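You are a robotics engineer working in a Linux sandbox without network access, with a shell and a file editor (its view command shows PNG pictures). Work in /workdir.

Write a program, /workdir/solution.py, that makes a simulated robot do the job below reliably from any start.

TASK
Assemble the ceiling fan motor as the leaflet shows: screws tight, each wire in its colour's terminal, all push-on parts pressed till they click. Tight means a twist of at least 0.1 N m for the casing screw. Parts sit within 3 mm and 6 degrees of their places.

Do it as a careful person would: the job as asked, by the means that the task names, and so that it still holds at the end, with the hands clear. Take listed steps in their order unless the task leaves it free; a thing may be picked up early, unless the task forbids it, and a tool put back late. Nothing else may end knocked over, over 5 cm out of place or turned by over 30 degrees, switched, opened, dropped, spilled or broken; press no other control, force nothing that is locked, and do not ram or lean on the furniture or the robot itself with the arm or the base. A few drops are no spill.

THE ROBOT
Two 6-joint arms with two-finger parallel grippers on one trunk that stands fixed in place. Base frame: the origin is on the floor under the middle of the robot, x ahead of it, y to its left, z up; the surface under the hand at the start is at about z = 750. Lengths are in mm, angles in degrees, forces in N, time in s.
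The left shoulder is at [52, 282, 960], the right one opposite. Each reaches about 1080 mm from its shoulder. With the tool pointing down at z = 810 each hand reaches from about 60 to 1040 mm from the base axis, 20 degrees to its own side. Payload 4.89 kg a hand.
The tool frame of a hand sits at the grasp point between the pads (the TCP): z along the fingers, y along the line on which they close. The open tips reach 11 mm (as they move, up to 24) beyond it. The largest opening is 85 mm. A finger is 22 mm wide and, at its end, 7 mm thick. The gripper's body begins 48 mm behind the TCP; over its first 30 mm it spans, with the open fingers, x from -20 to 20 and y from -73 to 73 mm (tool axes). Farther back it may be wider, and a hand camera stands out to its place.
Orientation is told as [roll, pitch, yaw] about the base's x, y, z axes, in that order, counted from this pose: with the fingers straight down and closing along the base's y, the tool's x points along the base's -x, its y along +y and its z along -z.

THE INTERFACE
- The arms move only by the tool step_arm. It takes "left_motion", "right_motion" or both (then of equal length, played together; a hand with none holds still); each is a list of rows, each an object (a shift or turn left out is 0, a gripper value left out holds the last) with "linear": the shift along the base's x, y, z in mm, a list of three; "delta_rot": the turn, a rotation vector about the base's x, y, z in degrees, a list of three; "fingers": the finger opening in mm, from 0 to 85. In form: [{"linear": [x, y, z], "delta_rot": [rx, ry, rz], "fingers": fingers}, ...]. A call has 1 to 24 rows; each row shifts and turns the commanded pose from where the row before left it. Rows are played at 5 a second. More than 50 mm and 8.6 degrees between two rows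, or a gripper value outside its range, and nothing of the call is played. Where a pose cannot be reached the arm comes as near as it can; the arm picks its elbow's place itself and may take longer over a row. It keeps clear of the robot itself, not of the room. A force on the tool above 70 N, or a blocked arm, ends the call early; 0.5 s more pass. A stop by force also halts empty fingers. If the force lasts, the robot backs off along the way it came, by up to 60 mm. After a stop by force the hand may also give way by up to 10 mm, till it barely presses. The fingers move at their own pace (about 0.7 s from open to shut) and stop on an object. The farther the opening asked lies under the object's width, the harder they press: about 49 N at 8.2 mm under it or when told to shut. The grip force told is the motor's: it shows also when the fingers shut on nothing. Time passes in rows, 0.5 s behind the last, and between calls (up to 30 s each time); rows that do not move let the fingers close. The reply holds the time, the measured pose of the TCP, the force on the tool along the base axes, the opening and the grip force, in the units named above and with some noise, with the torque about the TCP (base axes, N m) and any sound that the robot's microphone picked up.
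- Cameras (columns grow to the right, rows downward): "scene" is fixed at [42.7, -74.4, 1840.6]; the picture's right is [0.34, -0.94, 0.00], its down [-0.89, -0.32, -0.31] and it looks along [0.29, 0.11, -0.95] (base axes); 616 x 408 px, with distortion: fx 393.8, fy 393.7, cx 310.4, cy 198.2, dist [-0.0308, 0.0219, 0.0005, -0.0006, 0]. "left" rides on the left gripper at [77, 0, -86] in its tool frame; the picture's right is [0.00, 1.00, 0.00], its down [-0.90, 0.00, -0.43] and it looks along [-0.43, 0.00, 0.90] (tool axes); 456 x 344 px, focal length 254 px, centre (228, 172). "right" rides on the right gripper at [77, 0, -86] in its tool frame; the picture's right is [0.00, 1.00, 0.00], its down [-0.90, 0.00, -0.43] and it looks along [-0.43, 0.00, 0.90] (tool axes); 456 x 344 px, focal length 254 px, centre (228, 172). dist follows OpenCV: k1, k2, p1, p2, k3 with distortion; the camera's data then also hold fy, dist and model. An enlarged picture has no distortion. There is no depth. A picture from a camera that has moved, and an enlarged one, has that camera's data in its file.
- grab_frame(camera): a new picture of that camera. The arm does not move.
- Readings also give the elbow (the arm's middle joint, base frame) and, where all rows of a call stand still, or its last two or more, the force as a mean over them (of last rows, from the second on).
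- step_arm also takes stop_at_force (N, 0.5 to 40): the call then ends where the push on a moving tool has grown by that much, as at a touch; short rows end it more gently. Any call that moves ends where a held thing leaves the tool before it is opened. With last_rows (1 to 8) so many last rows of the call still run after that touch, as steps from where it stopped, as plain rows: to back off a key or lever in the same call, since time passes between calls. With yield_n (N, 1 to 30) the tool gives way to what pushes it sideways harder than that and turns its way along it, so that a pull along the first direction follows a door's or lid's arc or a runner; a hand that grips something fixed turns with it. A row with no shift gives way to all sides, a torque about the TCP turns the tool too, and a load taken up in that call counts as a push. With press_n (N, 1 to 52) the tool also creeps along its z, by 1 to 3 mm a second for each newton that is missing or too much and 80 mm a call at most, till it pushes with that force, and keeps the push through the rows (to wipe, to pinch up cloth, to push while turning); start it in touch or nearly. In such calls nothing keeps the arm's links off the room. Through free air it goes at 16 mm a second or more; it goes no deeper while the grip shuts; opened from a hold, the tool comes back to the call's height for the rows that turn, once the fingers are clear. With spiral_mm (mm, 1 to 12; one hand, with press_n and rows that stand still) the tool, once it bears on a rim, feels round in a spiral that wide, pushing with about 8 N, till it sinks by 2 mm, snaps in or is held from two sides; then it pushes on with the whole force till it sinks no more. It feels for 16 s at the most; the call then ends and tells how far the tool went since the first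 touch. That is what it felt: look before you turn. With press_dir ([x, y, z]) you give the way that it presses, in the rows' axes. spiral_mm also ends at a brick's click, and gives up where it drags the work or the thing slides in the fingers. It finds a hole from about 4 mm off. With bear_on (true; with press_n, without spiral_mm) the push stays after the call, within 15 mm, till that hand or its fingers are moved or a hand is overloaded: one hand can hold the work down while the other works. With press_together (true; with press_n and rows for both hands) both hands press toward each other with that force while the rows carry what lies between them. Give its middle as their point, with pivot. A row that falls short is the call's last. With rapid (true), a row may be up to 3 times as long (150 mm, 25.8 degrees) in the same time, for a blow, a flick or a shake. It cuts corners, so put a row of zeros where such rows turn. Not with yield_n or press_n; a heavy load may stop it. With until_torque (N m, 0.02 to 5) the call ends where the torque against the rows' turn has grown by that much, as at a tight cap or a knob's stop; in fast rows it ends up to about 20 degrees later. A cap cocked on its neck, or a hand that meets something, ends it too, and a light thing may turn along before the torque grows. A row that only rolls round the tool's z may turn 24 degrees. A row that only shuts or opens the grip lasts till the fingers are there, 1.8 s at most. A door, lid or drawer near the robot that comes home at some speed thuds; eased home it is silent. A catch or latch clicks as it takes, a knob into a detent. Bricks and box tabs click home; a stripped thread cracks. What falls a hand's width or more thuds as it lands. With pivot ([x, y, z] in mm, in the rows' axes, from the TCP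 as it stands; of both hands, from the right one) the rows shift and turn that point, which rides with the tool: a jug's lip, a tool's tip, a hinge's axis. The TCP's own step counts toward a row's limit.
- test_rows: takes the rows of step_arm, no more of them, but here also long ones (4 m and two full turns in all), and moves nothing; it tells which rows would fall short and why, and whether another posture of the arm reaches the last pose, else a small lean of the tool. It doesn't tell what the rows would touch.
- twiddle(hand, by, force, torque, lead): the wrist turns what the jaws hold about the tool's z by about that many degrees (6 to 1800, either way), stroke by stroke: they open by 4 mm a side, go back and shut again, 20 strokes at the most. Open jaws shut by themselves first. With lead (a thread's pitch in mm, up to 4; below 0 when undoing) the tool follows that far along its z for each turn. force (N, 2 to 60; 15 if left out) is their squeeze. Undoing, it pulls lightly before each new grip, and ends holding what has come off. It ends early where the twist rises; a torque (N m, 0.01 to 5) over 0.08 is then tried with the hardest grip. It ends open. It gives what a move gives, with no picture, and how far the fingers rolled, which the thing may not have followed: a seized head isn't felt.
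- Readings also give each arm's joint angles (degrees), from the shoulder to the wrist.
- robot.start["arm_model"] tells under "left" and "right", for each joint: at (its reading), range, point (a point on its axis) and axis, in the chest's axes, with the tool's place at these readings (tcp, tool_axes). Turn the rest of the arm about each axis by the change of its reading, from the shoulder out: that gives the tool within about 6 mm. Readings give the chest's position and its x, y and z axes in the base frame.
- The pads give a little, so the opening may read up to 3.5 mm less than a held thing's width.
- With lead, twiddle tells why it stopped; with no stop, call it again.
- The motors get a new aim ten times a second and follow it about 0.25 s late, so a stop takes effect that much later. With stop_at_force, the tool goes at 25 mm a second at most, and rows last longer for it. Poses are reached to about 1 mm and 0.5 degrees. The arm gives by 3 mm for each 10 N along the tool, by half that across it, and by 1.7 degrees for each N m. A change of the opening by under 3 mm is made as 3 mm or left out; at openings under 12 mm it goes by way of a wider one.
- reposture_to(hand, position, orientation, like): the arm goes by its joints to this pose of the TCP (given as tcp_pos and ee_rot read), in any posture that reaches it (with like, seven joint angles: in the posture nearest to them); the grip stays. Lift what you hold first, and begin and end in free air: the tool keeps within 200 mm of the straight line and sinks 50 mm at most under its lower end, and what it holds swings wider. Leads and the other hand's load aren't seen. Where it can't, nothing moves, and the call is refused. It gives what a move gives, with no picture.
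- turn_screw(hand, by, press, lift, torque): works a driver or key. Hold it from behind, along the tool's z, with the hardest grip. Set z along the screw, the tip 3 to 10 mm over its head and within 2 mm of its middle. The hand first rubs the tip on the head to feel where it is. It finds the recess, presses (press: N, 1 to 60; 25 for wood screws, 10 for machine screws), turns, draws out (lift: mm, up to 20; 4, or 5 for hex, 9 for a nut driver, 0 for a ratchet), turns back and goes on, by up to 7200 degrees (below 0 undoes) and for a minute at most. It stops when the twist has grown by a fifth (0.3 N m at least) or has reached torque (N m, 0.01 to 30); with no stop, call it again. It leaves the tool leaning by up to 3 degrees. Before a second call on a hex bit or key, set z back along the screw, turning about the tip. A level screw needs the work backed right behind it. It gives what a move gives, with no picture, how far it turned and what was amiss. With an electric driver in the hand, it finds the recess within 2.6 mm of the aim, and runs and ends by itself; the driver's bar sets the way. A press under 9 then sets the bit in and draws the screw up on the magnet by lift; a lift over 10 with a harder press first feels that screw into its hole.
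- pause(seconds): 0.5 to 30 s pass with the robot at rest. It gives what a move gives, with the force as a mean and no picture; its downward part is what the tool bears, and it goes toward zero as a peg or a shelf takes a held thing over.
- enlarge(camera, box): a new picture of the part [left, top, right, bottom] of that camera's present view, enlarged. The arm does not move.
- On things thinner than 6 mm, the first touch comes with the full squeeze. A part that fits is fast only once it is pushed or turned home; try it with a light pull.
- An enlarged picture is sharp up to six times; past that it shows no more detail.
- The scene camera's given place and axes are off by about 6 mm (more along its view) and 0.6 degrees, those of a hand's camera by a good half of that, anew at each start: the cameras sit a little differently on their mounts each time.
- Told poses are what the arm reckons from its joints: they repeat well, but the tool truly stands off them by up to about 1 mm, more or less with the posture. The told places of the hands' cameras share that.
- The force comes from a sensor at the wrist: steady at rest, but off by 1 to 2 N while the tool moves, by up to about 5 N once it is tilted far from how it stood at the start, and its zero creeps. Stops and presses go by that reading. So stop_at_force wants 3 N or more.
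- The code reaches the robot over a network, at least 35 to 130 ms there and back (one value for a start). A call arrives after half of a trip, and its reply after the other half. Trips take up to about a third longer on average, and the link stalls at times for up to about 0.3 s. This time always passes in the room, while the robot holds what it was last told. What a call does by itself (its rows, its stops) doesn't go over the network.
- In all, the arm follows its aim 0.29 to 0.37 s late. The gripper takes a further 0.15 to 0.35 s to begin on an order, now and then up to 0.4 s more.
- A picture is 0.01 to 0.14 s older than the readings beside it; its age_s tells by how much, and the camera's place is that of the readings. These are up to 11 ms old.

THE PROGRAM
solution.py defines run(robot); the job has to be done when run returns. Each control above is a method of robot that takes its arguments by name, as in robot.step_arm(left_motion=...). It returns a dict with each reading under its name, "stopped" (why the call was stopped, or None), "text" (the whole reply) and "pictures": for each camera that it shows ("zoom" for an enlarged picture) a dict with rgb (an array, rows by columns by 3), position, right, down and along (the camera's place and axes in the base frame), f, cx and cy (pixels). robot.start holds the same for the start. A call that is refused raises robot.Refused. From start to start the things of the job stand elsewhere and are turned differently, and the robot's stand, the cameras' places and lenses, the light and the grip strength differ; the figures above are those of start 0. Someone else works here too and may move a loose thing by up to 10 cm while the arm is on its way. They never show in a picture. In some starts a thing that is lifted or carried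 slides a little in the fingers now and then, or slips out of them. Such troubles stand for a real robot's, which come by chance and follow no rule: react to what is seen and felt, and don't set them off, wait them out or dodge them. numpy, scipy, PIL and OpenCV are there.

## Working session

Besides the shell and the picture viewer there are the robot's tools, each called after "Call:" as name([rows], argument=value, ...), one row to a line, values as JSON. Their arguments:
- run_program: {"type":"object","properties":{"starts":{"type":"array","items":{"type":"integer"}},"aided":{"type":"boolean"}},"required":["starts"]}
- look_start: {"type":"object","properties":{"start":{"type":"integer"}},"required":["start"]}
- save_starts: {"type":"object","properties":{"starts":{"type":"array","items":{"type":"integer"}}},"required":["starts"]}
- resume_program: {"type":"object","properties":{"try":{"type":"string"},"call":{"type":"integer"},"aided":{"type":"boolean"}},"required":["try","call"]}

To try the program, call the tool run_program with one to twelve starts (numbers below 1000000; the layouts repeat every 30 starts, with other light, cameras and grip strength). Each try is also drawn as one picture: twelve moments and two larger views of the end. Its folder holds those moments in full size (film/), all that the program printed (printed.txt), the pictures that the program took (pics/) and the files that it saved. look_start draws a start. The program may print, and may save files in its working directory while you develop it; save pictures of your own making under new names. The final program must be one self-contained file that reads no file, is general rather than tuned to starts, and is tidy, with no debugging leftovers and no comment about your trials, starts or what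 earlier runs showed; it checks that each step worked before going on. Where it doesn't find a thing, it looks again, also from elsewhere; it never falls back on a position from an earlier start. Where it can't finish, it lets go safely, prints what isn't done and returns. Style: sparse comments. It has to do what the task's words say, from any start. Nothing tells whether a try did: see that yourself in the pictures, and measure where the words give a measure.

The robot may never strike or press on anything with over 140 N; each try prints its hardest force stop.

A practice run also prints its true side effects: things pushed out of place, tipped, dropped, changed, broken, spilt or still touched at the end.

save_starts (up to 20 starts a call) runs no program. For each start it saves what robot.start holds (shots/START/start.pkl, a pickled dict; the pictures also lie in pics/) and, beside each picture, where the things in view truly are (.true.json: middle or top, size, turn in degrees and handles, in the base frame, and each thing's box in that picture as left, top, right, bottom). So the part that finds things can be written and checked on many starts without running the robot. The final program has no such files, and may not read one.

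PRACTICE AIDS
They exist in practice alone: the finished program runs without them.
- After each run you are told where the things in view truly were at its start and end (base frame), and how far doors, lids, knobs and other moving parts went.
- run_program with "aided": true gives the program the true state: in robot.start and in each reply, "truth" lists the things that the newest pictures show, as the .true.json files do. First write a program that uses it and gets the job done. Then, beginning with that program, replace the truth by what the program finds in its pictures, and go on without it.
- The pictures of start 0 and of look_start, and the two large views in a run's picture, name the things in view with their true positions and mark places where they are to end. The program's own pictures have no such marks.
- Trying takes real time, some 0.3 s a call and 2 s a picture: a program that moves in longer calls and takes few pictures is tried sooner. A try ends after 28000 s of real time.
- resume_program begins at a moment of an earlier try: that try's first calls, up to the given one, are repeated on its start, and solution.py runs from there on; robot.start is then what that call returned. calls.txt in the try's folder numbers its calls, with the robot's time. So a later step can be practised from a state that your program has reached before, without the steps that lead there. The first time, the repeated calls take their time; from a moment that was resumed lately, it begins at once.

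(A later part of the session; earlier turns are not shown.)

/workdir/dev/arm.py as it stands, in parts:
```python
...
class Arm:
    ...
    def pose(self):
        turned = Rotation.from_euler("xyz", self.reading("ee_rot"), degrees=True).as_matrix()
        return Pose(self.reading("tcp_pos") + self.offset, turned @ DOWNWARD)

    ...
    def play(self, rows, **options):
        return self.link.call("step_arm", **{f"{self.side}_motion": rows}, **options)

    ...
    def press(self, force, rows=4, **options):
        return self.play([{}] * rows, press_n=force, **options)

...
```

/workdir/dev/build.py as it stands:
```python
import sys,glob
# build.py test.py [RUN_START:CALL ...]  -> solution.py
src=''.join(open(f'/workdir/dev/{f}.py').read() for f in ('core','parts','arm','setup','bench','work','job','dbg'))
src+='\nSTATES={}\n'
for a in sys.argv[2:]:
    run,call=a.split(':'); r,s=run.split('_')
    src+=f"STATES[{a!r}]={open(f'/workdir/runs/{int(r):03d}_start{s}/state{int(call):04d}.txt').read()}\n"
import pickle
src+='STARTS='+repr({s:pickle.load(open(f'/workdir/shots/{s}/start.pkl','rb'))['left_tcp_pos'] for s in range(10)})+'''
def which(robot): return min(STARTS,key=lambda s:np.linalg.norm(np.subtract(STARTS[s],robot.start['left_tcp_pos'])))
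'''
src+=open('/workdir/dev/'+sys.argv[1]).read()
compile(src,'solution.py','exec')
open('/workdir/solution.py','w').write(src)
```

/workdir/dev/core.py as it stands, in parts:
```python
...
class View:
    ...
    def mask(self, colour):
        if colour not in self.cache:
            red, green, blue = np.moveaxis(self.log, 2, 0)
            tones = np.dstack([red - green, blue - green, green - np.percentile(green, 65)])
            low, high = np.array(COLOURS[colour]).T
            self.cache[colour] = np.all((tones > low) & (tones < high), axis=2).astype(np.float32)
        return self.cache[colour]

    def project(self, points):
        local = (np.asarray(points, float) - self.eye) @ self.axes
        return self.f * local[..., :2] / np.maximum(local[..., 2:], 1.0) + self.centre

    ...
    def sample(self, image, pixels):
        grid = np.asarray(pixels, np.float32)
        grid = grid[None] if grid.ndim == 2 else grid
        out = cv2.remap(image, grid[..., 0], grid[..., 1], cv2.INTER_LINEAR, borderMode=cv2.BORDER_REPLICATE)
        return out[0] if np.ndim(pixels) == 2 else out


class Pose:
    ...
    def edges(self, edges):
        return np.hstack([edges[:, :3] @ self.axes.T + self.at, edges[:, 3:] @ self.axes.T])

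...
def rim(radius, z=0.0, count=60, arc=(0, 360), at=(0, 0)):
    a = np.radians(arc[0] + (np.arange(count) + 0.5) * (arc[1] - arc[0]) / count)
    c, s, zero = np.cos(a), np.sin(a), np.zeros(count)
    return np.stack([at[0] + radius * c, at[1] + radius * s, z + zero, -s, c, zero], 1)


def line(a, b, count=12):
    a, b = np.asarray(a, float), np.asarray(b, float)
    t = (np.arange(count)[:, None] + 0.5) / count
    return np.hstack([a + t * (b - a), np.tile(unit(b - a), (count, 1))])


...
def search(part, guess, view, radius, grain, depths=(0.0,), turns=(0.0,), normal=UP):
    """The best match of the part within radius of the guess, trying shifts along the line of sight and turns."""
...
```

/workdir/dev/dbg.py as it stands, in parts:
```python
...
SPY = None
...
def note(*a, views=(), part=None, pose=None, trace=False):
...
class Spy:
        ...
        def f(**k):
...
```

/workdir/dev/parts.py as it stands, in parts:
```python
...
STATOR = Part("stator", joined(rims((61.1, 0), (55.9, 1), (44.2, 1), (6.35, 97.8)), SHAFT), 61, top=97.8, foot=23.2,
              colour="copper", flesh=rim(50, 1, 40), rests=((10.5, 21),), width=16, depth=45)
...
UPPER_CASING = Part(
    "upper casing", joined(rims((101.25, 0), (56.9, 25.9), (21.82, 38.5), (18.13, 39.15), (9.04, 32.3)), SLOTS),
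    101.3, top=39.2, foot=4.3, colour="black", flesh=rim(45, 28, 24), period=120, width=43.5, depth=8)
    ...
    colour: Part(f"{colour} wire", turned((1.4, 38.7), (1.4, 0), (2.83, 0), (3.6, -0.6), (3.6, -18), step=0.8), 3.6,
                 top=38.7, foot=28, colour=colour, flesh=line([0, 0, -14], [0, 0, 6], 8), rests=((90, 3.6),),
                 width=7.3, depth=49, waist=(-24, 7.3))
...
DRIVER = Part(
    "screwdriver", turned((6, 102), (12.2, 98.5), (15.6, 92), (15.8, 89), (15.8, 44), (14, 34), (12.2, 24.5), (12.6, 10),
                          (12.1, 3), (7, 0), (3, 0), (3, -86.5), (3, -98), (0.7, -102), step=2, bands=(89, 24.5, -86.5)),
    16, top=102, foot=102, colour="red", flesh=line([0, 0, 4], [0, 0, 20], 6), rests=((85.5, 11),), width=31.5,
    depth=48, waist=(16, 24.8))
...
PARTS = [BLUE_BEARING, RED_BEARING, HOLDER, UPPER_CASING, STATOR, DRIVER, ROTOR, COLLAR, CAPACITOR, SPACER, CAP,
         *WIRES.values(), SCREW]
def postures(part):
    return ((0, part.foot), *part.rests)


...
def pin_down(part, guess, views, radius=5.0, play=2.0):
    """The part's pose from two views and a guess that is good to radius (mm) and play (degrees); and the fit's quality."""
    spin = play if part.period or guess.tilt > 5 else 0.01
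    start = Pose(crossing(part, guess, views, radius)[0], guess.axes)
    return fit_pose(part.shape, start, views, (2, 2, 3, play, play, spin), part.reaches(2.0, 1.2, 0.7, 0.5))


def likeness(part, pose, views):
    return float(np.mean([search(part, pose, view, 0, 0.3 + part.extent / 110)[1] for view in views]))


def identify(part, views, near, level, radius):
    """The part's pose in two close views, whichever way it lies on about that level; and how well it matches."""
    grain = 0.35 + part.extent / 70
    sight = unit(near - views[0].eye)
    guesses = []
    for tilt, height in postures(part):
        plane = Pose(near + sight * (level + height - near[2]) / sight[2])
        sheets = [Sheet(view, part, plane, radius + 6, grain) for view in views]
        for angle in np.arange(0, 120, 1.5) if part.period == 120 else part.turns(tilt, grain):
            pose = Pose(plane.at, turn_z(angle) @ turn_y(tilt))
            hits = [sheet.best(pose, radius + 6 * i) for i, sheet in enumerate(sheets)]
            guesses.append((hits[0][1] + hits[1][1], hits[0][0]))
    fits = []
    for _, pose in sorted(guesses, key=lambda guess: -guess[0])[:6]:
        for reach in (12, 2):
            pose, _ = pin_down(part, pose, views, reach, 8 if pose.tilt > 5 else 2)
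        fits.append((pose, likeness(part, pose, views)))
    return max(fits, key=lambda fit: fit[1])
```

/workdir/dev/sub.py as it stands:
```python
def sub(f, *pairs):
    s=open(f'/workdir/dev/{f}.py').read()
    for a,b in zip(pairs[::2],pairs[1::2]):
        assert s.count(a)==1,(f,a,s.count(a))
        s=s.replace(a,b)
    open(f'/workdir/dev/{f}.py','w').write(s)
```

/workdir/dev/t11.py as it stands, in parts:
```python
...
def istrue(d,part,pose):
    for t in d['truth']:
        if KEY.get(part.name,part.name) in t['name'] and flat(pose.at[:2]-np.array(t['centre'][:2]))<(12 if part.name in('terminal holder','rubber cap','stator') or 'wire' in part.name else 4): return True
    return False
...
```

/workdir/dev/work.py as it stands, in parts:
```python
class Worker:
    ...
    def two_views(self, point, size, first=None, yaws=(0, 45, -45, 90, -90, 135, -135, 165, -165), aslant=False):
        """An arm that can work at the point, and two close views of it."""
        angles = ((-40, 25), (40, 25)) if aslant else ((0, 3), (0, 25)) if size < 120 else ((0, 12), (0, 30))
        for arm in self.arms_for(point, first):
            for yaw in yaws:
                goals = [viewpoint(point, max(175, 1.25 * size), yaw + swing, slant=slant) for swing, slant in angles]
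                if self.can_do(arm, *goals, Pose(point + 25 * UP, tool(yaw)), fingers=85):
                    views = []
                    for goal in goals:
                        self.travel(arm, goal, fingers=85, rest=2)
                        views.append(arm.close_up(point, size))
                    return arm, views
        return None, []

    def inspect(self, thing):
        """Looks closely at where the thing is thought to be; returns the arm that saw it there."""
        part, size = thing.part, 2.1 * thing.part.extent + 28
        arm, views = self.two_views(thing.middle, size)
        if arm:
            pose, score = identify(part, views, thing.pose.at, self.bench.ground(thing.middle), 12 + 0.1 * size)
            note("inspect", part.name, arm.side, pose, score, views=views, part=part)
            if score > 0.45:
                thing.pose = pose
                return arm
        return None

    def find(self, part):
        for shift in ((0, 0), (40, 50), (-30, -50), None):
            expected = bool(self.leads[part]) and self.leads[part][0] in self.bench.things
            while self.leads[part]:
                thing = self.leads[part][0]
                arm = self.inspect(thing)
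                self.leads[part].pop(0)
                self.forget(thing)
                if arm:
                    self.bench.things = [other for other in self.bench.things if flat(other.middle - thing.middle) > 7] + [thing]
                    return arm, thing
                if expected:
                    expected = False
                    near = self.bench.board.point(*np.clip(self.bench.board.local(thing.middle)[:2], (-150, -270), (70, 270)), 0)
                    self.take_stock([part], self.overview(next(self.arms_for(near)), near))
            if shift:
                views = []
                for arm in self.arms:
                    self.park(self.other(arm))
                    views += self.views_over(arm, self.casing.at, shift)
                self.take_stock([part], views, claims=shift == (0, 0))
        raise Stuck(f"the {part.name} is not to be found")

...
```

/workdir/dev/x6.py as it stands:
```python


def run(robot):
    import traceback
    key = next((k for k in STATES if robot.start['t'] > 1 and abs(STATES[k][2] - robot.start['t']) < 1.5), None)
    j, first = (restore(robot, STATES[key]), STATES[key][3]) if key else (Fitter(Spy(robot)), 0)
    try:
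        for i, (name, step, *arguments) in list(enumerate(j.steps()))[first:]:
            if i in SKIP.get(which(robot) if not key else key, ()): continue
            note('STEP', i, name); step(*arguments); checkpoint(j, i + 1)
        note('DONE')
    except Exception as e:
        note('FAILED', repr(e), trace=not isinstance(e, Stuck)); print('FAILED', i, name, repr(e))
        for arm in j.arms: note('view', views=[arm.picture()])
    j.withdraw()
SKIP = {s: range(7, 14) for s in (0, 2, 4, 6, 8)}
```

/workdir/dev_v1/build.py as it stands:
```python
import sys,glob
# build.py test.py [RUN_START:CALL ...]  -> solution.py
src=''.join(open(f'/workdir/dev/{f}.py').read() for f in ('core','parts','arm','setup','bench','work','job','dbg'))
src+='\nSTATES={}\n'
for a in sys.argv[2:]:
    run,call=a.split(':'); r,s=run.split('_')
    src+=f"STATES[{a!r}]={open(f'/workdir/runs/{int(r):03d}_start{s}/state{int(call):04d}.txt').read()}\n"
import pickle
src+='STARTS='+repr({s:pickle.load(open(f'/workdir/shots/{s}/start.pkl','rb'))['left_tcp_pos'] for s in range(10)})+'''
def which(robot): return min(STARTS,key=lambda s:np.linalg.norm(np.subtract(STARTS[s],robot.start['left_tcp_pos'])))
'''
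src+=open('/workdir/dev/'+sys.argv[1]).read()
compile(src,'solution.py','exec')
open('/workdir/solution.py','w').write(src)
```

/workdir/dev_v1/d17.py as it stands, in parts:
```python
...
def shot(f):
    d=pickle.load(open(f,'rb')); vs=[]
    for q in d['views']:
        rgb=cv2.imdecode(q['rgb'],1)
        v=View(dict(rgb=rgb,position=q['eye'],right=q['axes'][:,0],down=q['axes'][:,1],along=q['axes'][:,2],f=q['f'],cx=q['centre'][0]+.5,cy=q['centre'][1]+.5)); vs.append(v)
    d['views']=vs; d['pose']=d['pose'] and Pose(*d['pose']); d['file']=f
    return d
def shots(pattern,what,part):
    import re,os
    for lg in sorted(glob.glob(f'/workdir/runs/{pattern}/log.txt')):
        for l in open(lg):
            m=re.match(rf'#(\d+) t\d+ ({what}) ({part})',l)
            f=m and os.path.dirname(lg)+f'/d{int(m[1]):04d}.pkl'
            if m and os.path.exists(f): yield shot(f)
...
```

```bash
cd /workdir && cat > /tmp/e.py <<'E'
exec(open('/workdir/dev/sub.py').read())
sub('parts',
'''def likeness(part, pose, views):
    return float(np.mean([search(part, pose, view, 0, 0.3 + part.extent / 110)[1] for view in views]))
''','''def likeness(part, pose, views, share):
    """A fit's merit: its edges' direction and place, and the colour in the view with the least glare."""
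    direction = np.mean([search(replace(part, colour=None), pose, view, 0, 0.3 + part.extent / 110)[1] for view in views])
    cover = max(view.sample(view.mask(part.colour), view.project(pose.edges(part.flesh)[:, :3])).mean()
                for view in views) if part.colour else 1
    return float((direction + share) / 2 * min(1, 0.2 + 1.6 * cover))
''',
'''            pose, _ = pin_down(part, pose, views, reach, 8 if pose.tilt > 5 else 2)
        fits.append((pose, likeness(part, pose, views)))''','''            pose, share = pin_down(part, pose, views, reach, 8 if pose.tilt > 5 else 2)
        fits.append((pose, likeness(part, pose, views, share)))''',
'flesh=line([0, 0, -14], [0, 0, 6], 8), rests=((90, 3.6),),','flesh=np.vstack([rim(2.3, z, 4) for z in (-11, -6, -1)]), rests=((90, 3.6),),')
sub('work','((0, 3), (0, 25)) if size < 120','((0, 3), (0, 25)) if size < 100',
'''    def inspect(self, thing):''','''    def inspect(self, thing, sure):''',
'if score > 0.45:\n                thing.pose','if score > sure:\n                thing.pose',
'arm = self.inspect(thing)','arm = self.inspect(thing, 0.56 if shift == (0, 0) else 0.52)')
E
python3 /tmp/e.py
cat > dev/t12.py <<'E'
exec(open('/workdir/dev/t11.py').read().split('def one')[0])
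def one(f):
    d=shot(f); part=next(p for p in PARTS if p.name==d['part']); pose=d['pose']; V=d['views']
    level=762 if pose.at[2]-postures(part)[-1][1]>756 or part in (STATOR,UPPER_CASING) else 750
    p,s=identify(part,V,pose.at,level,12+0.1*(2.1*part.extent+28))
    return part.name,istrue(d,part,p) or part is DRIVER,f.split('start')[1].replace('/d0',':')[:-4],s,p.tilt
fs=[d['file'] for d in shots(sys.argv[1],'inspect','(?!.*bearing|rotor|upper|stop|terminal)')]
R=Pool(2).map(one,fs)
for n in dict.fromkeys(r[0] for r in R):
    print(n,[f'{r[3]:.2f}@{r[2]}' for r in sorted([r for r in R if r[0]==n and r[1]],key=lambda r:r[3])[:3]],'false',[f'{r[3]:.2f}@{r[2]}' for r in sorted([r for r in R if r[0]==n and not r[1]],key=lambda r:-r[3])[:3]])
print([(r[2],round(r[4])) for r in R if r[0]=='stator' and r[4]>2])
E
time OMP_NUM_THREADS=1 python3 dev/t12.py '02[45]_start*'
```

```text
stator ['0.43@0:164', '0.66@31:097', '0.69@8:178'] false []
spacer ['0.85@8:228', '0.85@37:150', '0.86@3:162'] false ['0.49@39:127', '0.45@39:121', '0.42@39:112']
capacitor ['0.79@31:120', '0.82@67:129', '0.83@37:129'] false []
red wire ['0.61@2:396', '0.63@33:127', '0.64@65:126'] false ['0.41@31:149']
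blue wire ['0.58@31:155', '0.64@65:132', '0.64@37:170'] false []
black wire ['0.60@35:138', '0.62@8:495', '0.63@33:139'] false ['0.43@36:183', '0.22@36:159', '0.07@36:176']
rubber cap ['0.90@33:121', '0.90@32:144', '0.90@0:558'] false ['0.47@39:134', '0.46@39:143', '0.39@39:149']
screw ['0.65@3:310', '0.66@30:191', '0.68@38:175'] false ['0.50@31:203', '0.41@32:205', '0.40@32:219']
screwdriver ['0.66@31:102', '0.66@37:101', '0.66@3:412'] false []
[('0:164', 11), ('0:173', 9), ('35:085', 11), ('37:096', 10), ('65:085', 11), ('67:096', 10)]
real	3m13.369s
user	5m55.325s
sys	0m7.240s
```

```bash
cd /workdir && python3 - <<'E'
s=open('dev/x6.py').read()
s=s[:s.index('SKIP = {')]+'''SKIP = {}
def HOOK(j, arm, angle):
    if angle != 240 or which(SPY) != 3: return
    arm.press(20, 4)
    for i in range(45):
        r = arm.play([{"delta_rot": [0.0, 0.0, -3.0]}, {}, {}, {}], press_n=20)
        note('curve', arm.yaw, arm.pose.at[2], r[arm.side + '_ft_torque'][2], r[arm.side + '_force'][2])
        if 'crack' in r['text'] or abs(r[arm.side + '_ft_torque'][2]) > 1.5: break
    arm.play([{"delta_rot": [0.0, 0.0, 3.0]}, {}]); arm.press(2)
'''
open('dev/x6.py','w').write(s)
E
python3 dev/build.py x6.py
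```

```text
(no output)
```

Call:
run_program(starts=[1,3,5,6,7,9,30,38], aided=true)

```text
start 1: the program ran to its end; ended at 1917 s after 904 calls; force stops 0; side effects: none; picture: runs/026_start1/film.png
truly, at the start (base frame, mm): fan rotor middle [474.0, -205.0, 773.0], turned -90.0 degrees; wound stator middle [304.0, -195.0, 828.0], turned -70.0 degrees; brass spacer middle [220.0, 134.0, 770.0], turned -170.0 degrees; upper fan casing middle [470.0, 376.0, 784.0], turned -179.0 degrees; stop collar middle [264.0, 160.0, 775.0], turned -90.0 degrees; red-sealed bearing middle [264.0, 355.0, 775.0], turned -90.0 degrees; blue-sealed bearing middle [264.0, 285.0, 775.0], turned -90.0 degrees; casing screw middle [290.0, 238.0, 766.0], turned 137.0 degrees; casing screw middle [200.0, -226.0, 754.0], turned -174.0 degrees; nylon terminal holder middle [253.0, -22.0, 771.0], turned -29.0 degrees; running capacitor middle [212.0, -329.0, 775.0], turned 17.0 degrees; red wire tail middle [424.0, -320.0, 798.0], turned -90.0 degrees; blue wire tail middle [334.0, -320.0, 798.0], turned -90.0 degrees; black wire tail middle [379.0, -320.0, 798.0], turned -90.0 degrees; rubber shaft cap middle [549.0, -68.0, 770.0], turned 74.0 degrees; fan leaflet middle [730.0, 35.0, 883.0], turned -101.0 degrees
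truly, at the end (base frame, mm): fan rotor middle [419.0, 10.0, 785.0], turned -67.0 degrees; wound stator middle [419.0, 10.0, 829.0], turned -78.0 degrees; brass spacer middle [419.0, 10.0, 805.0], turned 177.0 degrees; upper fan casing middle [419.0, 10.0, 811.0], turned 142.0 degrees; stop collar middle [419.0, 10.0, 841.0], turned -91.0 degrees; red-sealed bearing middle [419.0, 10.0, 772.0], turned -97.0 degrees; blue-sealed bearing middle [419.0, 10.0, 831.0], turned -98.0 degrees; casing screw middle [366.0, -59.0, 790.0], turned 154.0 degrees; casing screw middle [385.0, 90.0, 790.0], turned -44.0 degrees; casing screw middle [505.0, -1.0, 790.0], turned -176.0 degrees; nylon terminal holder middle [419.0, 17.0, 856.0], turned -92.0 degrees; running capacitor middle [420.0, 43.0, 872.0], turned 15.0 degrees; red wire tail middle [402.0, -20.0, 887.0], turned -89.0 degrees; blue wire tail middle [418.0, -20.0, 887.0], turned -89.0 degrees; black wire tail middle [434.0, -21.0, 887.0], turned -90.0 degrees; rubber shaft cap middle [419.0, 10.0, 886.0], turned 164.0 degrees

start 3: the program ran to its end; ended at 1757 s after 811 calls; force stops 0; side effects: none; picture: runs/026_start3/film.png
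truly, at the start (base frame, mm): fan rotor middle [624.0, -255.0, 773.0], turned -90.0 degrees; wound stator middle [454.0, -245.0, 828.0], turned -70.0 degrees; brass spacer middle [473.0, 131.0, 770.0], turned 174.0 degrees; upper fan casing middle [618.0, 313.0, 784.0], turned -174.0 degrees; stop collar middle [414.0, 110.0, 775.0], turned -90.0 degrees; red-sealed bearing middle [414.0, 305.0, 775.0], turned -90.0 degrees; blue-sealed bearing middle [414.0, 235.0, 775.0], turned -90.0 degrees; casing screw middle [337.0, 149.0, 754.0], turned 159.0 degrees; casing screw middle [589.0, 143.0, 766.0], turned 1.0 degrees; casing screw middle [339.0, 92.0, 754.0], turned 136.0 degrees; nylon terminal holder middle [399.0, -29.0, 771.0], turned -47.0 degrees; running capacitor middle [381.0, -439.0, 775.0], turned -26.0 degrees; red wire tail middle [574.0, -370.0, 798.0], turned -90.0 degrees; blue wire tail middle [484.0, -370.0, 798.0], turned -90.0 degrees; black wire tail middle [529.0, -370.0, 798.0], turned -90.0 degrees; rubber shaft cap middle [724.0, -391.0, 770.0], turned 170.0 degrees
truly, at the end (base frame, mm): fan rotor middle [568.0, -39.0, 785.0], turned -64.0 degrees; wound stator middle [568.0, -40.0, 829.0], turned -74.0 degrees; brass spacer middle [568.0, -40.0, 805.0], turned 180.0 degrees; upper fan casing middle [568.0, -40.0, 811.0], turned 146.0 degrees; stop collar middle [567.0, -40.0, 841.0], turned -90.0 degrees; red-sealed bearing middle [568.0, -40.0, 772.0], turned -94.0 degrees; blue-sealed bearing middle [568.0, -40.0, 831.0], turned -94.0 degrees; casing screw middle [654.0, -46.0, 790.0], turned -158.0 degrees; casing screw middle [530.0, 39.0, 790.0], turned -1.0 degrees; casing screw middle [519.0, -112.0, 790.0], turned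 -163.0 degrees; nylon terminal holder middle [568.0, -33.0, 856.0], turned -90.0 degrees; running capacitor middle [568.0, -7.0, 873.0], turned 120.0 degrees; red wire tail middle [552.0, -71.0, 887.0], turned -88.0 degrees; blue wire tail middle [568.0, -71.0, 887.0], turned -88.0 degrees; black wire tail middle [584.0, -71.0, 887.0], turned -88.0 degrees; rubber shaft cap middle [568.0, -40.0, 886.0], turned -99.0 degrees

start 5: the program ran to its end; ended at 2082 s after 889 calls; force stops 0; side effects: none; picture: runs/026_start5/film.png
truly, at the start (base frame, mm): fan rotor middle [624.0, -155.0, 773.0], turned -90.0 degrees; wound stator middle [394.0, -167.0, 825.0], turned -34.0 degrees; brass spacer middle [370.0, 371.0, 770.0], turned 14.0 degrees; upper fan casing middle [594.0, 366.0, 784.0], turned 107.0 degrees; stop collar middle [414.0, 210.0, 775.0], turned -90.0 degrees; red-sealed bearing middle [414.0, 405.0, 775.0], turned -90.0 degrees; blue-sealed bearing middle [414.0, 335.0, 775.0], turned -90.0 degrees; casing screw middle [573.0, 204.0, 766.0], turned 155.0 degrees; nylon terminal holder middle [403.0, -8.0, 771.0], turned -78.0 degrees; running capacitor middle [371.0, -328.0, 776.0], turned -151.0 degrees; red wire tail middle [574.0, -270.0, 798.0], turned -90.0 degrees; blue wire tail middle [484.0, -270.0, 798.0], turned -90.0 degrees; black wire tail middle [529.0, -270.0, 798.0], turned -90.0 degrees; rubber shaft cap middle [667.0, -287.0, 770.0], turned -49.0 degrees; red screwdriver middle [529.0, -345.0, 777.0], turned -180.0 degrees; lower fan casing middle [564.0, 60.0, 777.0], turned -90.0 degrees
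truly, at the end (base frame, mm): fan rotor middle [568.0, 60.0, 785.0], turned -67.0 degrees; wound stator middle [569.0, 60.0, 829.0], turned 33.0 degrees; brass spacer middle [569.0, 60.0, 805.0], turned 4.0 degrees; upper fan casing middle [568.0, 60.0, 811.0], turned 142.0 degrees; stop collar middle [568.0, 60.0, 841.0], turned -91.0 degrees; red-sealed bearing middle [569.0, 60.0, 772.0], turned -97.0 degrees; blue-sealed bearing middle [568.0, 60.0, 831.0], turned -104.0 degrees; casing screw middle [655.0, 48.0, 790.0], turned -153.0 degrees; casing screw middle [515.0, -9.0, 790.0], turned 73.0 degrees; casing screw middle [536.0, 140.0, 790.0], turned -118.0 degrees; nylon terminal holder middle [569.0, 67.0, 856.0], turned -91.0 degrees; running capacitor middle [569.0, 93.0, 873.0], turned -168.0 degrees; red wire tail middle [552.0, 30.0, 887.0], turned -90.0 degrees; blue wire tail middle [568.0, 30.0, 887.0], turned -90.0 degrees; black wire tail middle [584.0, 29.0, 887.0], turned -90.0 degrees; rubber shaft cap middle [569.0, 60.0, 886.0], turned 40.0 degrees

start 6: the program ran to its end; ended at 589 s after 379 calls; force stops 0; side effects: none; picture: runs/026_start6/film.png
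truly, at the start (base frame, mm): fan rotor middle [474.0, -255.0, 773.0], turned -90.0 degrees; wound stator middle [304.0, -245.0, 828.0], turned -70.0 degrees; brass spacer middle [212.0, -27.0, 770.0], turned -35.0 degrees; upper fan casing middle [446.0, 292.0, 784.0], turned 164.0 degrees; stop collar middle [264.0, 110.0, 775.0], turned -90.0 degrees; red-sealed bearing middle [264.0, 305.0, 775.0], turned -90.0 degrees; blue-sealed bearing middle [264.0, 235.0, 775.0], turned -90.0 degrees; casing screw middle [230.0, 78.0, 766.0], turned 117.0 degrees; casing screw middle [287.0, 71.0, 766.0], turned -93.0 degrees; casing screw middle [201.0, 168.0, 754.0], turned -169.0 degrees; nylon terminal holder middle [253.0, -108.0, 771.0], turned -78.0 degrees; running capacitor middle [220.0, -362.0, 775.0], turned 20.0 degrees; red wire tail middle [424.0, -370.0, 798.0], turned -90.0 degrees; blue wire tail middle [334.0, -370.0, 798.0], turned -90.0 degrees; black wire tail middle [379.0, -370.0, 798.0], turned -90.0 degrees; rubber shaft cap middle [546.0, -375.0, 770.0], turned 33.0 degrees
truly, at the end (base frame, mm): wound stator middle [414.0, -40.0, 829.0], turned -70.0 degrees; upper fan casing middle [414.0, -39.0, 811.0], turned 150.0 degrees; stop collar middle [264.0, 110.0, 775.0], turned -90.0 degrees; blue-sealed bearing middle [414.0, -39.0, 831.0], turned -90.0 degrees; casing screw middle [230.0, 78.0, 766.0], turned 117.0 degrees; casing screw middle [287.0, 71.0, 766.0], turned -93.0 degrees; casing screw middle [201.0, 168.0, 754.0], turned -169.0 degrees; nylon terminal holder middle [253.0, -108.0, 771.0], turned -78.0 degrees; running capacitor middle [220.0, -362.0, 775.0], turned 20.0 degrees; red wire tail middle [424.0, -370.0,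 798.0], turned -90.0 degrees; blue wire tail middle [334.0, -370.0, 798.0], turned -90.0 degrees; black wire tail middle [379.0, -370.0, 798.0], turned -90.0 degrees; rubber shaft cap middle [546.0, -375.0, 770.0], turned 33.0 degrees
FAILED 7 screw Stuck('there is no way to grip the screw')

start 7: the program ran to its end; ended at 620 s after 418 calls; force stops 0; side effects: none; picture: runs/026_start7/film.png
truly, at the start (base frame, mm): fan rotor middle [524.0, -155.0, 773.0], turned -90.0 degrees; wound stator middle [289.0, -178.0, 824.0], turned -6.0 degrees; brass spacer middle [308.0, 449.0, 770.0], turned -19.0 degrees; upper fan casing middle [495.0, 429.0, 784.0], turned -21.0 degrees; stop collar middle [314.0, 210.0, 775.0], turned -90.0 degrees; red-sealed bearing middle [314.0, 405.0, 775.0], turned -90.0 degrees; blue-sealed bearing middle [314.0, 335.0, 775.0], turned -90.0 degrees; casing screw middle [251.0, 342.0, 754.0], turned -114.0 degrees; casing screw middle [277.0, 316.0, 766.0], turned 96.0 degrees; casing screw middle [330.0, 241.0, 766.0], turned -65.0 degrees; nylon terminal holder middle [276.0, -6.0, 771.0], turned 127.0 degrees; running capacitor middle [286.0, -318.0, 776.0], turned 120.0 degrees; red wire tail middle [474.0, -270.0, 798.0], turned -90.0 degrees; blue wire tail middle [384.0, -270.0, 798.0], turned -90.0 degrees; black wire tail middle [429.0, -270.0, 798.0], turned -90.0 degrees; rubber shaft cap middle [567.0, -323.0, 770.0], turned -33.0 degrees
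truly, at the end (base frame, mm): wound stator middle [464.0, 59.0, 829.0], turned 55.0 degrees; upper fan casing middle [463.0, 59.0, 811.0], turned 30.0 degrees; stop collar middle [314.0, 210.0, 775.0], turned -90.0 degrees; blue-sealed bearing middle [463.0, 59.0, 831.0], turned -90.0 degrees; casing screw middle [251.0, 342.0, 754.0], turned -114.0 degrees; casing screw middle [277.0, 316.0, 766.0], turned 96.0 degrees; casing screw middle [551.0, 60.0, 796.0], turned -136.0 degrees; nylon terminal holder middle [276.0, -6.0, 771.0], turned 127.0 degrees; running capacitor middle [286.0, -318.0, 776.0], turned 120.0 degrees; red wire tail middle [474.0, -270.0, 798.0], turned -90.0 degrees; blue wire tail middle [384.0, -270.0, 798.0], turned -90.0 degrees; black wire tail middle [429.0, -270.0, 798.0], turned -90.0 degrees; rubber shaft cap middle [567.0, -323.0, 770.0], turned -33.0 degrees
FAILED 8 screw Stuck('there is no way to grip the screw')

start 9: the program ran to its end; ended at 1814 s after 824 calls; force stops 0; side effects: none; picture: runs/026_start9/film.png
truly, at the start (base frame, mm): fan rotor middle [624.0, -205.0, 773.0], turned -90.0 degrees; wound stator middle [454.0, -195.0, 828.0], turned -70.0 degrees; brass spacer middle [386.0, 467.0, 761.0], turned 177.0 degrees; upper fan casing middle [608.0, 376.0, 784.0], turned 172.0 degrees; stop collar middle [414.0, 160.0, 775.0], turned -90.0 degrees; red-sealed bearing middle [414.0, 355.0, 775.0], turned -90.0 degrees; blue-sealed bearing middle [414.0, 285.0, 775.0], turned -90.0 degrees; casing screw middle [355.0, 118.0, 760.0], turned -138.0 degrees; casing screw middle [425.0, 108.0, 766.0], turned 120.0 degrees; casing screw middle [349.0, -107.0, 754.0], turned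 -26.0 degrees; nylon terminal holder middle [403.0, -58.0, 771.0], turned -78.0 degrees; running capacitor middle [397.0, -373.0, 775.0], turned -99.0 degrees; red wire tail middle [574.0, -320.0, 798.0], turned -90.0 degrees; blue wire tail middle [484.0, -320.0, 798.0], turned -90.0 degrees; black wire tail middle [529.0, -320.0, 798.0], turned -90.0 degrees; rubber shaft cap middle [702.0, -334.0, 770.0], turned -20.0 degrees
truly, at the end (base frame, mm): wound stator middle [565.0, 9.0, 829.0], turned -71.0 degrees; brass spacer middle [566.0, 10.0, 805.0], turned -75.0 degrees; upper fan casing middle [565.0, 9.0, 811.0], turned 151.0 degrees; stop collar middle [565.0, 9.0, 841.0], turned -90.0 degrees; red-sealed bearing middle [565.0, 9.0, 772.0], turned -90.0 degrees; blue-sealed bearing middle [565.0, 9.0, 831.0], turned -87.0 degrees; casing screw middle [652.0, 10.0, 790.0], turned -144.0 degrees; casing screw middle [521.0, 84.0, 790.0], turned -19.0 degrees; casing screw middle [522.0, -66.0, 790.0], turned -57.0 degrees; nylon terminal holder middle [565.0, 16.0, 856.0], turned -91.0 degrees; running capacitor middle [566.0, 43.0, 873.0], turned -180.0 degrees; red wire tail middle [549.0, -21.0, 887.0], turned -90.0 degrees; blue wire tail middle [565.0, -21.0, 887.0], turned -90.0 degrees; black wire tail middle [581.0, -21.0, 887.0], turned -90.0 degrees; rubber shaft cap middle [565.0, 9.0, 886.0], turned 70.0 degrees

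start 30: the program ran to its end; ended at 1471 s after 657 calls; force stops 0; side effects: none; picture: runs/026_start30/film.png
truly, at the start (base frame, mm): fan rotor middle [524.0, -105.0, 773.0], turned -90.0 degrees; wound stator middle [339.0, -105.0, 828.0], turned -177.0 degrees; brass spacer middle [264.0, 418.0, 770.0], turned 114.0 degrees; upper fan casing middle [512.0, 459.0, 784.0], turned 163.0 degrees; stop collar middle [314.0, 260.0, 775.0], turned -90.0 degrees; red-sealed bearing middle [314.0, 455.0, 775.0], turned -90.0 degrees; blue-sealed bearing middle [314.0, 385.0, 775.0], turned -90.0 degrees; casing screw middle [249.0, -75.0, 754.0], turned -107.0 degrees; nylon terminal holder middle [280.0, 50.0, 771.0], turned -142.0 degrees; running capacitor middle [295.0, -254.0, 775.0], turned -116.0 degrees; red wire tail middle [474.0, -220.0, 798.0], turned -90.0 degrees; rubber shaft cap middle [601.0, -279.0, 770.0], turned 44.0 degrees; fan leaflet middle [788.0, 123.0, 883.0], turned -80.0 degrees; red screwdriver middle [429.0, -295.0, 777.0], turned 180.0 degrees; lower fan casing middle [464.0, 110.0, 777.0], turned -90.0 degrees; fan job board middle [444.0, 110.0, 763.0], turned -90.0 degrees
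truly, at the end (base frame, mm): wound stator middle [462.0, 106.0, 829.0], turned 178.0 degrees; upper fan casing middle [462.0, 106.0, 811.0], turned 145.0 degrees; stop collar middle [314.0, 260.0, 775.0], turned -90.0 degrees; blue-sealed bearing middle [462.0, 106.0, 831.0], turned -96.0 degrees; casing screw middle [548.0, 97.0, 790.0], turned -137.0 degrees; casing screw middle [411.0, 36.0, 796.0], turned 139.0 degrees; nylon terminal holder middle [280.0, 50.0, 771.0], turned -142.0 degrees; running capacitor middle [295.0, -254.0, 775.0], turned -116.0 degrees; red wire tail middle [474.0, -220.0, 798.0], turned -90.0 degrees; black wire tail middle [429.0, -220.0, 798.0], turned -90.0 degrees; rubber shaft cap middle [601.0, -279.0, 770.0], turned 44.0 degrees
FAILED 12 tightening a screw Stuck("a screw's head is not seen")

start 38: the program ran to its end; ended at 2082 s after 924 calls; force stops 0; side effects: none; picture: runs/026_start38/film.png
truly, at the start (base frame, mm): fan rotor middle [524.0, -205.0, 773.0], turned -90.0 degrees; wound stator middle [354.0, -195.0, 828.0], turned -70.0 degrees; brass spacer middle [264.0, 369.0, 770.0], turned -60.0 degrees; upper fan casing middle [489.0, 285.0, 784.0], turned -65.0 degrees; stop collar middle [314.0, 160.0, 775.0], turned -90.0 degrees; red-sealed bearing middle [314.0, 355.0, 775.0], turned -90.0 degrees; blue-sealed bearing middle [314.0, 285.0, 775.0], turned -90.0 degrees; casing screw middle [233.0, -80.0, 754.0], turned 175.0 degrees; casing screw middle [237.0, 209.0, 754.0], turned 142.0 degrees; casing screw middle [236.0, -226.0, 754.0], turned 162.0 degrees; nylon terminal holder middle [303.0, -58.0, 771.0], turned -78.0 degrees; running capacitor middle [344.0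, -306.0, 775.0], turned -106.0 degrees; red wire tail middle [474.0, -320.0, 798.0], turned -90.0 degrees; blue wire tail middle [384.0, -320.0, 798.0], turned -90.0 degrees; black wire tail middle [429.0, -320.0, 798.0], turned -90.0 degrees; rubber shaft cap middle [600.0, -360.0, 770.0], turned 8.0 degrees
truly, at the end (base frame, mm): wound stator middle [465.0, 9.0, 829.0], turned -71.0 degrees; upper fan casing middle [465.0, 9.0, 811.0], turned -90.0 degrees; stop collar middle [466.0, 9.0, 842.0], turned -91.0 degrees; blue-sealed bearing middle [465.0, 9.0, 831.0], turned -89.0 degrees; casing screw middle [422.0, 85.0, 790.0], turned 173.0 degrees; casing screw middle [552.0, 10.0, 790.0], turned 168.0 degrees; casing screw middle [422.0, -66.0, 790.0], turned 103.0 degrees; nylon terminal holder middle [465.0, 16.0, 856.0], turned -91.0 degrees; running capacitor middle [466.0, 42.0, 873.0], turned -174.0 degrees; red wire tail middle [449.0, -21.0, 887.0], turned -90.0 degrees; blue wire tail middle [465.0, -22.0, 887.0], turned -118.0 degrees; black wire tail middle [481.0, -22.0, 887.0], turned -90.0 degrees; rubber shaft cap middle [465.0, 9.0, 886.0], turned 97.0 degrees
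```

```bash
cd /workdir; python3 dev/insp.py 26 | cut -c1-150 | grep -v "no way to grip" | head -40; grep curve runs/026_start3/log.txt | awk '{printf "%s/%s/%s ", $4,$5,$6}'; echo; for s in 1 5 30 9; do echo == $s; grep -E "turn_screw|^#.* head " runs/026_start$s/log.txt | sed -E 's/turn_screw by=3600 press=10 lift=4 torque=0.22//; s/ op[0-9.]+ g[0-9]+//' | cut -c1-170; done
```

```text
1 #310 t460 TROUBLE Trouble('the screw slipped out')
1 #331 t493 TROUBLE Trouble('the screw slipped out')
1 #541 t1001 TROUBLE Miss('a screw does not tighten')
1 #579 t1232 TROUBLE Miss('a screw does not tighten')
3 #387 t614 TROUBLE Trouble('the fingers missed the screw')
30 #514 t1118 TROUBLE Miss("a screw's head is not seen")
30 #528 t1148 TROUBLE Miss("a screw's head is not seen")
30 #542 t1177 TROUBLE Miss("a screw's head is not seen")
30 #599 t1295 TROUBLE Miss("a screw's head is not seen")
30 #622 t1397 TROUBLE Miss('a screw does not tighten')
30 #636 t1427 TROUBLE Miss("a screw's head is not seen")
30 #636 t1427 FAILED Stuck("a screw's head is not seen")
38 #187 t274 TROUBLE Trouble('the spacer slipped out')
38 #494 t951 TROUBLE Miss('a screw does not tighten')
38 #513 t995 TROUBLE Miss('a screw does not tighten')
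38 #553 t1258 TROUBLE Miss('a screw does not tighten')
38 #593 t1496 TROUBLE Miss('a screw does not tighten')
38 #611 t1546 TROUBLE Miss('a screw does not tighten')
38 #678 t1680 TROUBLE Trouble('the stop collar slipped out')
5 #343 t569 TROUBLE Trouble('the fingers missed the screw')
5 #427 t710 TROUBLE Trouble('the fingers missed the screw')
5 #517 t996 TROUBLE Miss('a screw does not tighten')
5 #560 t1324 TROUBLE Miss('a screw does not tighten')
5 #605 t1579 TROUBLE Miss('a screw does not tighten')
6 #178 t270 TROUBLE Trouble('the spacer slipped out')
red bearing 8 low ['0.93@30:78', '0.95@1:65', '0.95@38:76'] | false 0 []
rotor 8 low ['0.88@1:101', '0.89@38:112', '0.89@3:99'] | false 0 []
stator 8 low ['0.75@38:144', '0.75@5:132', '0.76@7:143'] | false 0 []
spacer 11 low ['0.81@6:198', '0.83@38:177', '0.84@30:177'] | false 1 ['0.52@6:189']
upper casing 8 low ['0.85@1:203', '0.85@3:205', '0.85@6:248'] | false 0 []
blue bearing 8 low ['0.94@30:263', '0.94@38:283', '0.95@1:247'] | false 0 []
screw 45 low ['0.58@30:363', '0.65@3:271', '0.66@7:399'] | false 0 []
screwdriver 12 low ['0.67@1:642', '0.67@3:437', '0.68@1:502'] | false 0 []
stop collar 6 low ['0.89@38:667', '0.89@9:596', '0.91@1:654'] | false 1 ['0.02@38:689']
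terminal holder 5 low ['0.81@3:592', '0.82@1:681', '0.82@38:727'] | false 0 []
capacitor 6 low ['0.80@1:717', '0.82@38:763', '0.83@1:746'] | false 0 []
red wire 5 low ['0.79@9:700', '0.81@1:786', '0.82@3:669'] | false 0 []
blue wire 5 low ['0.77@38:838', '0.80@5:796', '0.80@9:729'] | false 0 []
black wire 5 low ['0.80@9:761', '0.81@3:729', '0.83@1:843'] | false 0 []
rubber cap 5 low ['0.89@1:872', '0.91@38:891', '0.91@3:760'] | false 0 []
-82.70/976.50/-0.05 -85.50/976.50/0.06 -87.70/976.40/0.56 -89.00/976.30/1.42 -91.50/976.10/1.77 
== 1
#534 t841 head [502.0,10.4,806.6] <501.6,9.8,807.6 t0.0 b78 y0.0> 0.63
  538 L p[501.2,10.5,986.2] r[0.1,-0.3,-157.0] F[0.1,0.1,-1.5]T[0.0,0.0,-0.02] turned: 825.0
  539 L p[500.9,9.5,984.0] r[-0.2,-0.1,-137.5] F[-0.4,0.6,-1.7]T[-0.09,-0.07,0.0] turned: 909.0
  540 L p[501.8,10.0,980.6] r[-0.1,0.1,-78.7] F[0.5,-0.2,0.5]T[0.04,0.0,-0.25] turned: 501.0 stopped: the twist has grown
#555 t1030 head [501.6,9.8,807.6] <501.6,9.3,799.7 t0.1 b-45 y0.0> 0.68
  558 L p[503.0,9.9,980.8] r[0.1,0.6,-1.9] F[-0.3,1.1,-0.6]T[-0.17,-0.07,0.01] turned: 0.0 stopped: the twist has grown
#573 t1072 head [371.5,85.5,806.6] <372.4,86.8,808.2 t0.1 b77 y0.0> 0.52
  576 L p[371.2,86.6,993.0] r[-0.2,0.2,-170.1] F[-0.3,0.5,-0.8]T[-0.08,-0.04,0.01] turned: 812.0
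  577 L p[371.4,86.2,993.9] r[-0.2,0.1,-167.3] F[0.1,0.1,-1.2]T[-0.02,-0.01,0.0] turned: 635.0
  578 L p[372.4,86.2,986.7] r[-0.3,-0.2,-124.0] F[0.8,0.3,0.9]T[-0.05,0.06,0.0] turned: 685.0 stopped: the twist has grown
#593 t1262 head [372.4,86.8,808.2] <372.9,87.1,799.7 t0.1 b39 y0.0> 0.58
  597 L p[374.5,84.5,986.7] r[-0.1,0.6,-45.7] F[-0.1,0.8,1.2]T[-0.11,0.03,0.01] turned: 2.0 stopped: the twist has grown
#612 t1309 head [371.5,-65.0,806.6] <370.0,-64.3,807.8 t0.1 b-147 y0.0> 0.60
  616 L p[370.9,-64.4,995.6] r[-0.5,-0.7,-175.0] F[0.2,0.7,-1.4]T[-0.11,0.01,0.01] turned: 975.0
  617 L p[369.3,-64.8,993.2] r[-0.6,-0.4,-159.5] F[0.1,0.6,-0.9]T[-0.12,0.0,-0.01] turned: 727.0
  618 L p[369.3,-62.3,986.3] r[-0.7,-0.5,-124.5] F[-1.9,3.3,2.7]T[0.32,0.08,-0.09] turned: 504.0 stopped: the twist has grown
== 5
#512 t866 head [651.5,60.9,807.5] <650.8,59.7,808.4 t0.1 b168 y0.0> 0.59
  515 L p[649.7,59.6,993.9] r[0.0,-0.2,-146.6] F[0.0,0.5,0.0]T[-0.09,0.02,0.0] turned: 813.0
  516 L p[653.0,60.3,994.2] r[0.2,-1.0,84.6] F[-0.4,0.6,1.6]T[-0.09,-0.1,0.01] turned: 181.0 stopped: the bit has found no recess
#532 t1027 head [650.8,59.7,808.4] <651.2,60.2,805.8 t0.0 b121 y0.0> 0.61
  536 L p[650.4,60.8,994.0] r[0.1,-0.4,-143.6] F[-0.4,-0.1,-1.1]T[-0.01,-0.07,-0.01] turned: 714.0
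  537 L p[650.8,59.9,990.6] r[0.1,-0.3,-155.2] F[-0.3,0.0,-0.1]T[-0.04,-0.12,-0.01] turned: 320.0 stopped: the twist has grown
#553 t1151 head [521.6,135.8,807.5] <522.2,136.6,808.3 t0.1 b78 y0.0> 0.60
  557 L p[521.3,137.1,1000.3] r[0.1,-0.7,-150.1] F[0.2,-0.4,-0.6]T[0.05,0.03,-0.01] turned: 471.0
  558 L p[521.6,137.1,1000.4] r[0.0,-0.8,-147.5] F[0.4,0.2,-0.8]T[-0.06,0.06,-0.01] turned: 754.0
  559 L p[520.5,138.0,996.1] r[0.7,-0.6,-107.8] F[-0.6,0.0,2.4]T[0.04,-0.01,-0.27] turned: 818.0 stopped: the twist has grown
#575 t1356 head [522.2,136.6,808.3] <522.2,136.6,802.8 t0.1 b45 y0.0> 0.63
  581 L p[523.7,135.6,996.3] r[0.0,0.0,-28.3] F[0.4,0.0,0.2]T[0.01,0.03,0.02] turned: 2.0 stopped: the twist has grown
#597 t1409 head [520.9,-14.1,807.5] <520.2,-14.5,808.3 t0.1 b157 y0.0> 0.61
  601 L p[520.4,-13.9,1010.3] r[0.2,-0.5,-167.2] F[-0.1,0.6,-0.9]T[-0.09,0.01,0.01] turned: 570.0
  602 L p[519.9,-14.4,1009.2] r[0.0,-0.4,-161.1] F[0.1,-0.2,-0.8]T[0.01,0.02,0.0] turned: 773.0
  603 L p[520.4,-15.2,1007.5] r[-0.1,-0.4,-145.2] F[0.2,0.1,-0.9]T[0.0,0.03,0.01] turned: 726.0
  604 L p[518.9,-14.9,1001.3] r[-0.4,0.2,-104.2] F[-0.9,2.8,2.5]T[0.4,0.41,-0.03] turned: 139.0 stopped: the twist has grown
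#620 t1610 head [520.2,-14.5,808.3] <518.4,-10.7,804.5 t0.1 b135 y0.0> 0.61
  624 L p[519.6,-10.3,1001.4] r[0.1,-0.1,-21.0] F[-0.2,0.4,1.4]T[0.21,0.29,0.0] turned: 2.0 stopped: the twist has grown
== 30
#473 t748 head [550.8,110.1,805.9] <549.9,110.2,809.8 t0.0 b96 y0.0> 0.61
  477 L p[549.3,110.8,985.1] r[0.5,-0.4,-147.6] F[-0.4,0.7,-0.3]T[-0.09,-0.05,-0.03] turned: 864.0
  478 L p[548.6,110.1,982.5] r[0.2,-0.3,-128.0] F[-0.6,0.6,-1.6]T[-0.08,-0.08,-0.02] turned: 907.0
  479 L p[548.6,110.4,976.0] r[0.3,-1.1,-47.2] F[-0.5,1.1,1.5]T[-0.08,-0.13,-0.28] turned: 455.0 stopped: the twist has grown
#494 t927 head [420.2,184.8,805.9] <418.8,184.3,808.4 t0.1 b114 y0.0> 0.61
  497 L p[417.6,184.5,985.9] r[-0.1,-0.6,-150.1] F[-0.6,0.8,-1.7]T[-0.11,-0.09,-0.03] turned: 471.0
  498 L p[418.2,184.6,983.8] r[-0.1,-0.7,-134.2] F[-0.6,0.6,-1.4]T[-0.09,-0.08,-0.03] turned: 815.0
  499 L p[420.4,184.6,975.9] r[0.1,-1.8,1.0] F[2.4,0.5,-0.5]T[0.0,-0.55,-0.02] turned: 772.0 stopped: the twist has grown
#514 t1118 head [420.4,33.4,805.9] <421.8,30.4,798.2 t0.0 b36 y-0.0> 0.27
#514 t1118 TROUBLE Miss("a screw's head is not seen")
#528 t1148 head [420.4,33.4,805.9] <421.8,30.2,798.9 t0.0 b156 y-0.0> 0.28
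#528 t1148 TROUBLE Miss("a screw's head is not seen")
#542 t1177 head [420.4,33.4,805.9] <421.7,30.4,798.6 t0.0 b55 y-0.0> 0.27
#542 t1177 TROUBLE Miss("a screw's head is not seen")
#599 t1295 head [420.4,33.4,805.9] <421.6,30.4,798.7 t0.0 b-17 y-0.0> 0.30
#599 t1295 TROUBLE Miss("a screw's head is not seen")
#613 t1324 head [420.4,33.4,805.9] <421.7,30.4,798.6 t0.0 b33 y-0.0> 0.30
  621 L p[426.3,34.2,975.4] r[-0.2,0.4,-12.7] F[-1.2,0.6,0.1]T[-0.11,-0.16,-0.01] turned: 0.0 stopped: the bit has found no recess
#636 t1427 head [421.7,30.4,798.6] <421.8,29.4,793.3 t0.0 b17 y-0.0> 0.25
#636 t1427 TROUBLE Miss("a screw's head is not seen")
#636 t1427 FAILED Stuck("a screw's head is not seen")
== 9
#510 t845 head [651.3,9.7,806.8] <651.6,10.0,807.7 t0.1 b86 y0.0> 0.57
  514 L p[650.7,10.2,985.2] r[0.1,0.0,-146.9] F[0.9,-2.0,-0.8]T[0.29,0.11,-0.01] turned: 725.0
  515 L p[650.4,9.8,981.9] r[0.0,0.0,-127.3] F[0.8,-1.2,-0.3]T[0.15,0.11,0.0] turned: 909.0
  516 L p[651.6,9.9,975.5] r[-0.1,-0.1,27.8] F[1.2,-0.8,2.0]T[0.14,0.17,0.01] turned: 570.0 stopped: the twist has grown
#532 t1032 head [520.6,84.5,806.8] <521.2,84.3,806.9 t0.1 b87 y0.0> 0.57
  535 L p[519.4,84.4,984.8] r[0.0,0.0,-160.1] F[1.2,-1.2,-0.2]T[0.17,0.17,-0.01] turned: 482.0
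  536 L p[519.6,84.2,982.7] r[0.0,-0.1,-144.6] F[0.7,-1.0,-0.8]T[0.13,0.09,0.0] turned: 816.0
  537 L p[520.5,84.1,975.6] r[0.0,-0.4,-25.1] F[1.3,-1.3,0.8]T[0.17,0.16,0.0] turned: 797.0 stopped: the twist has grown
#553 t1220 head [520.4,-65.8,806.8] <521.3,-66.2,806.4 t0.1 b-176 y0.0> 0.58
  558 L p[520.7,-67.5,983.7] r[-0.4,-0.2,-159.5] F[0.6,-1.1,-0.4]T[0.17,0.1,0.0] turned: 745.0
  559 L p[520.6,-67.8,981.8] r[-0.2,0.0,-140.4] F[0.6,-2.0,-0.4]T[0.29,0.1,-0.01] turned: 908.0
  560 L p[521.5,-67.5,975.4] r[0.3,-0.6,26.5] F[1.2,-1.4,1.7]T[0.14,0.12,0.0] turned: 569.0 stopped: the twist has grown
```

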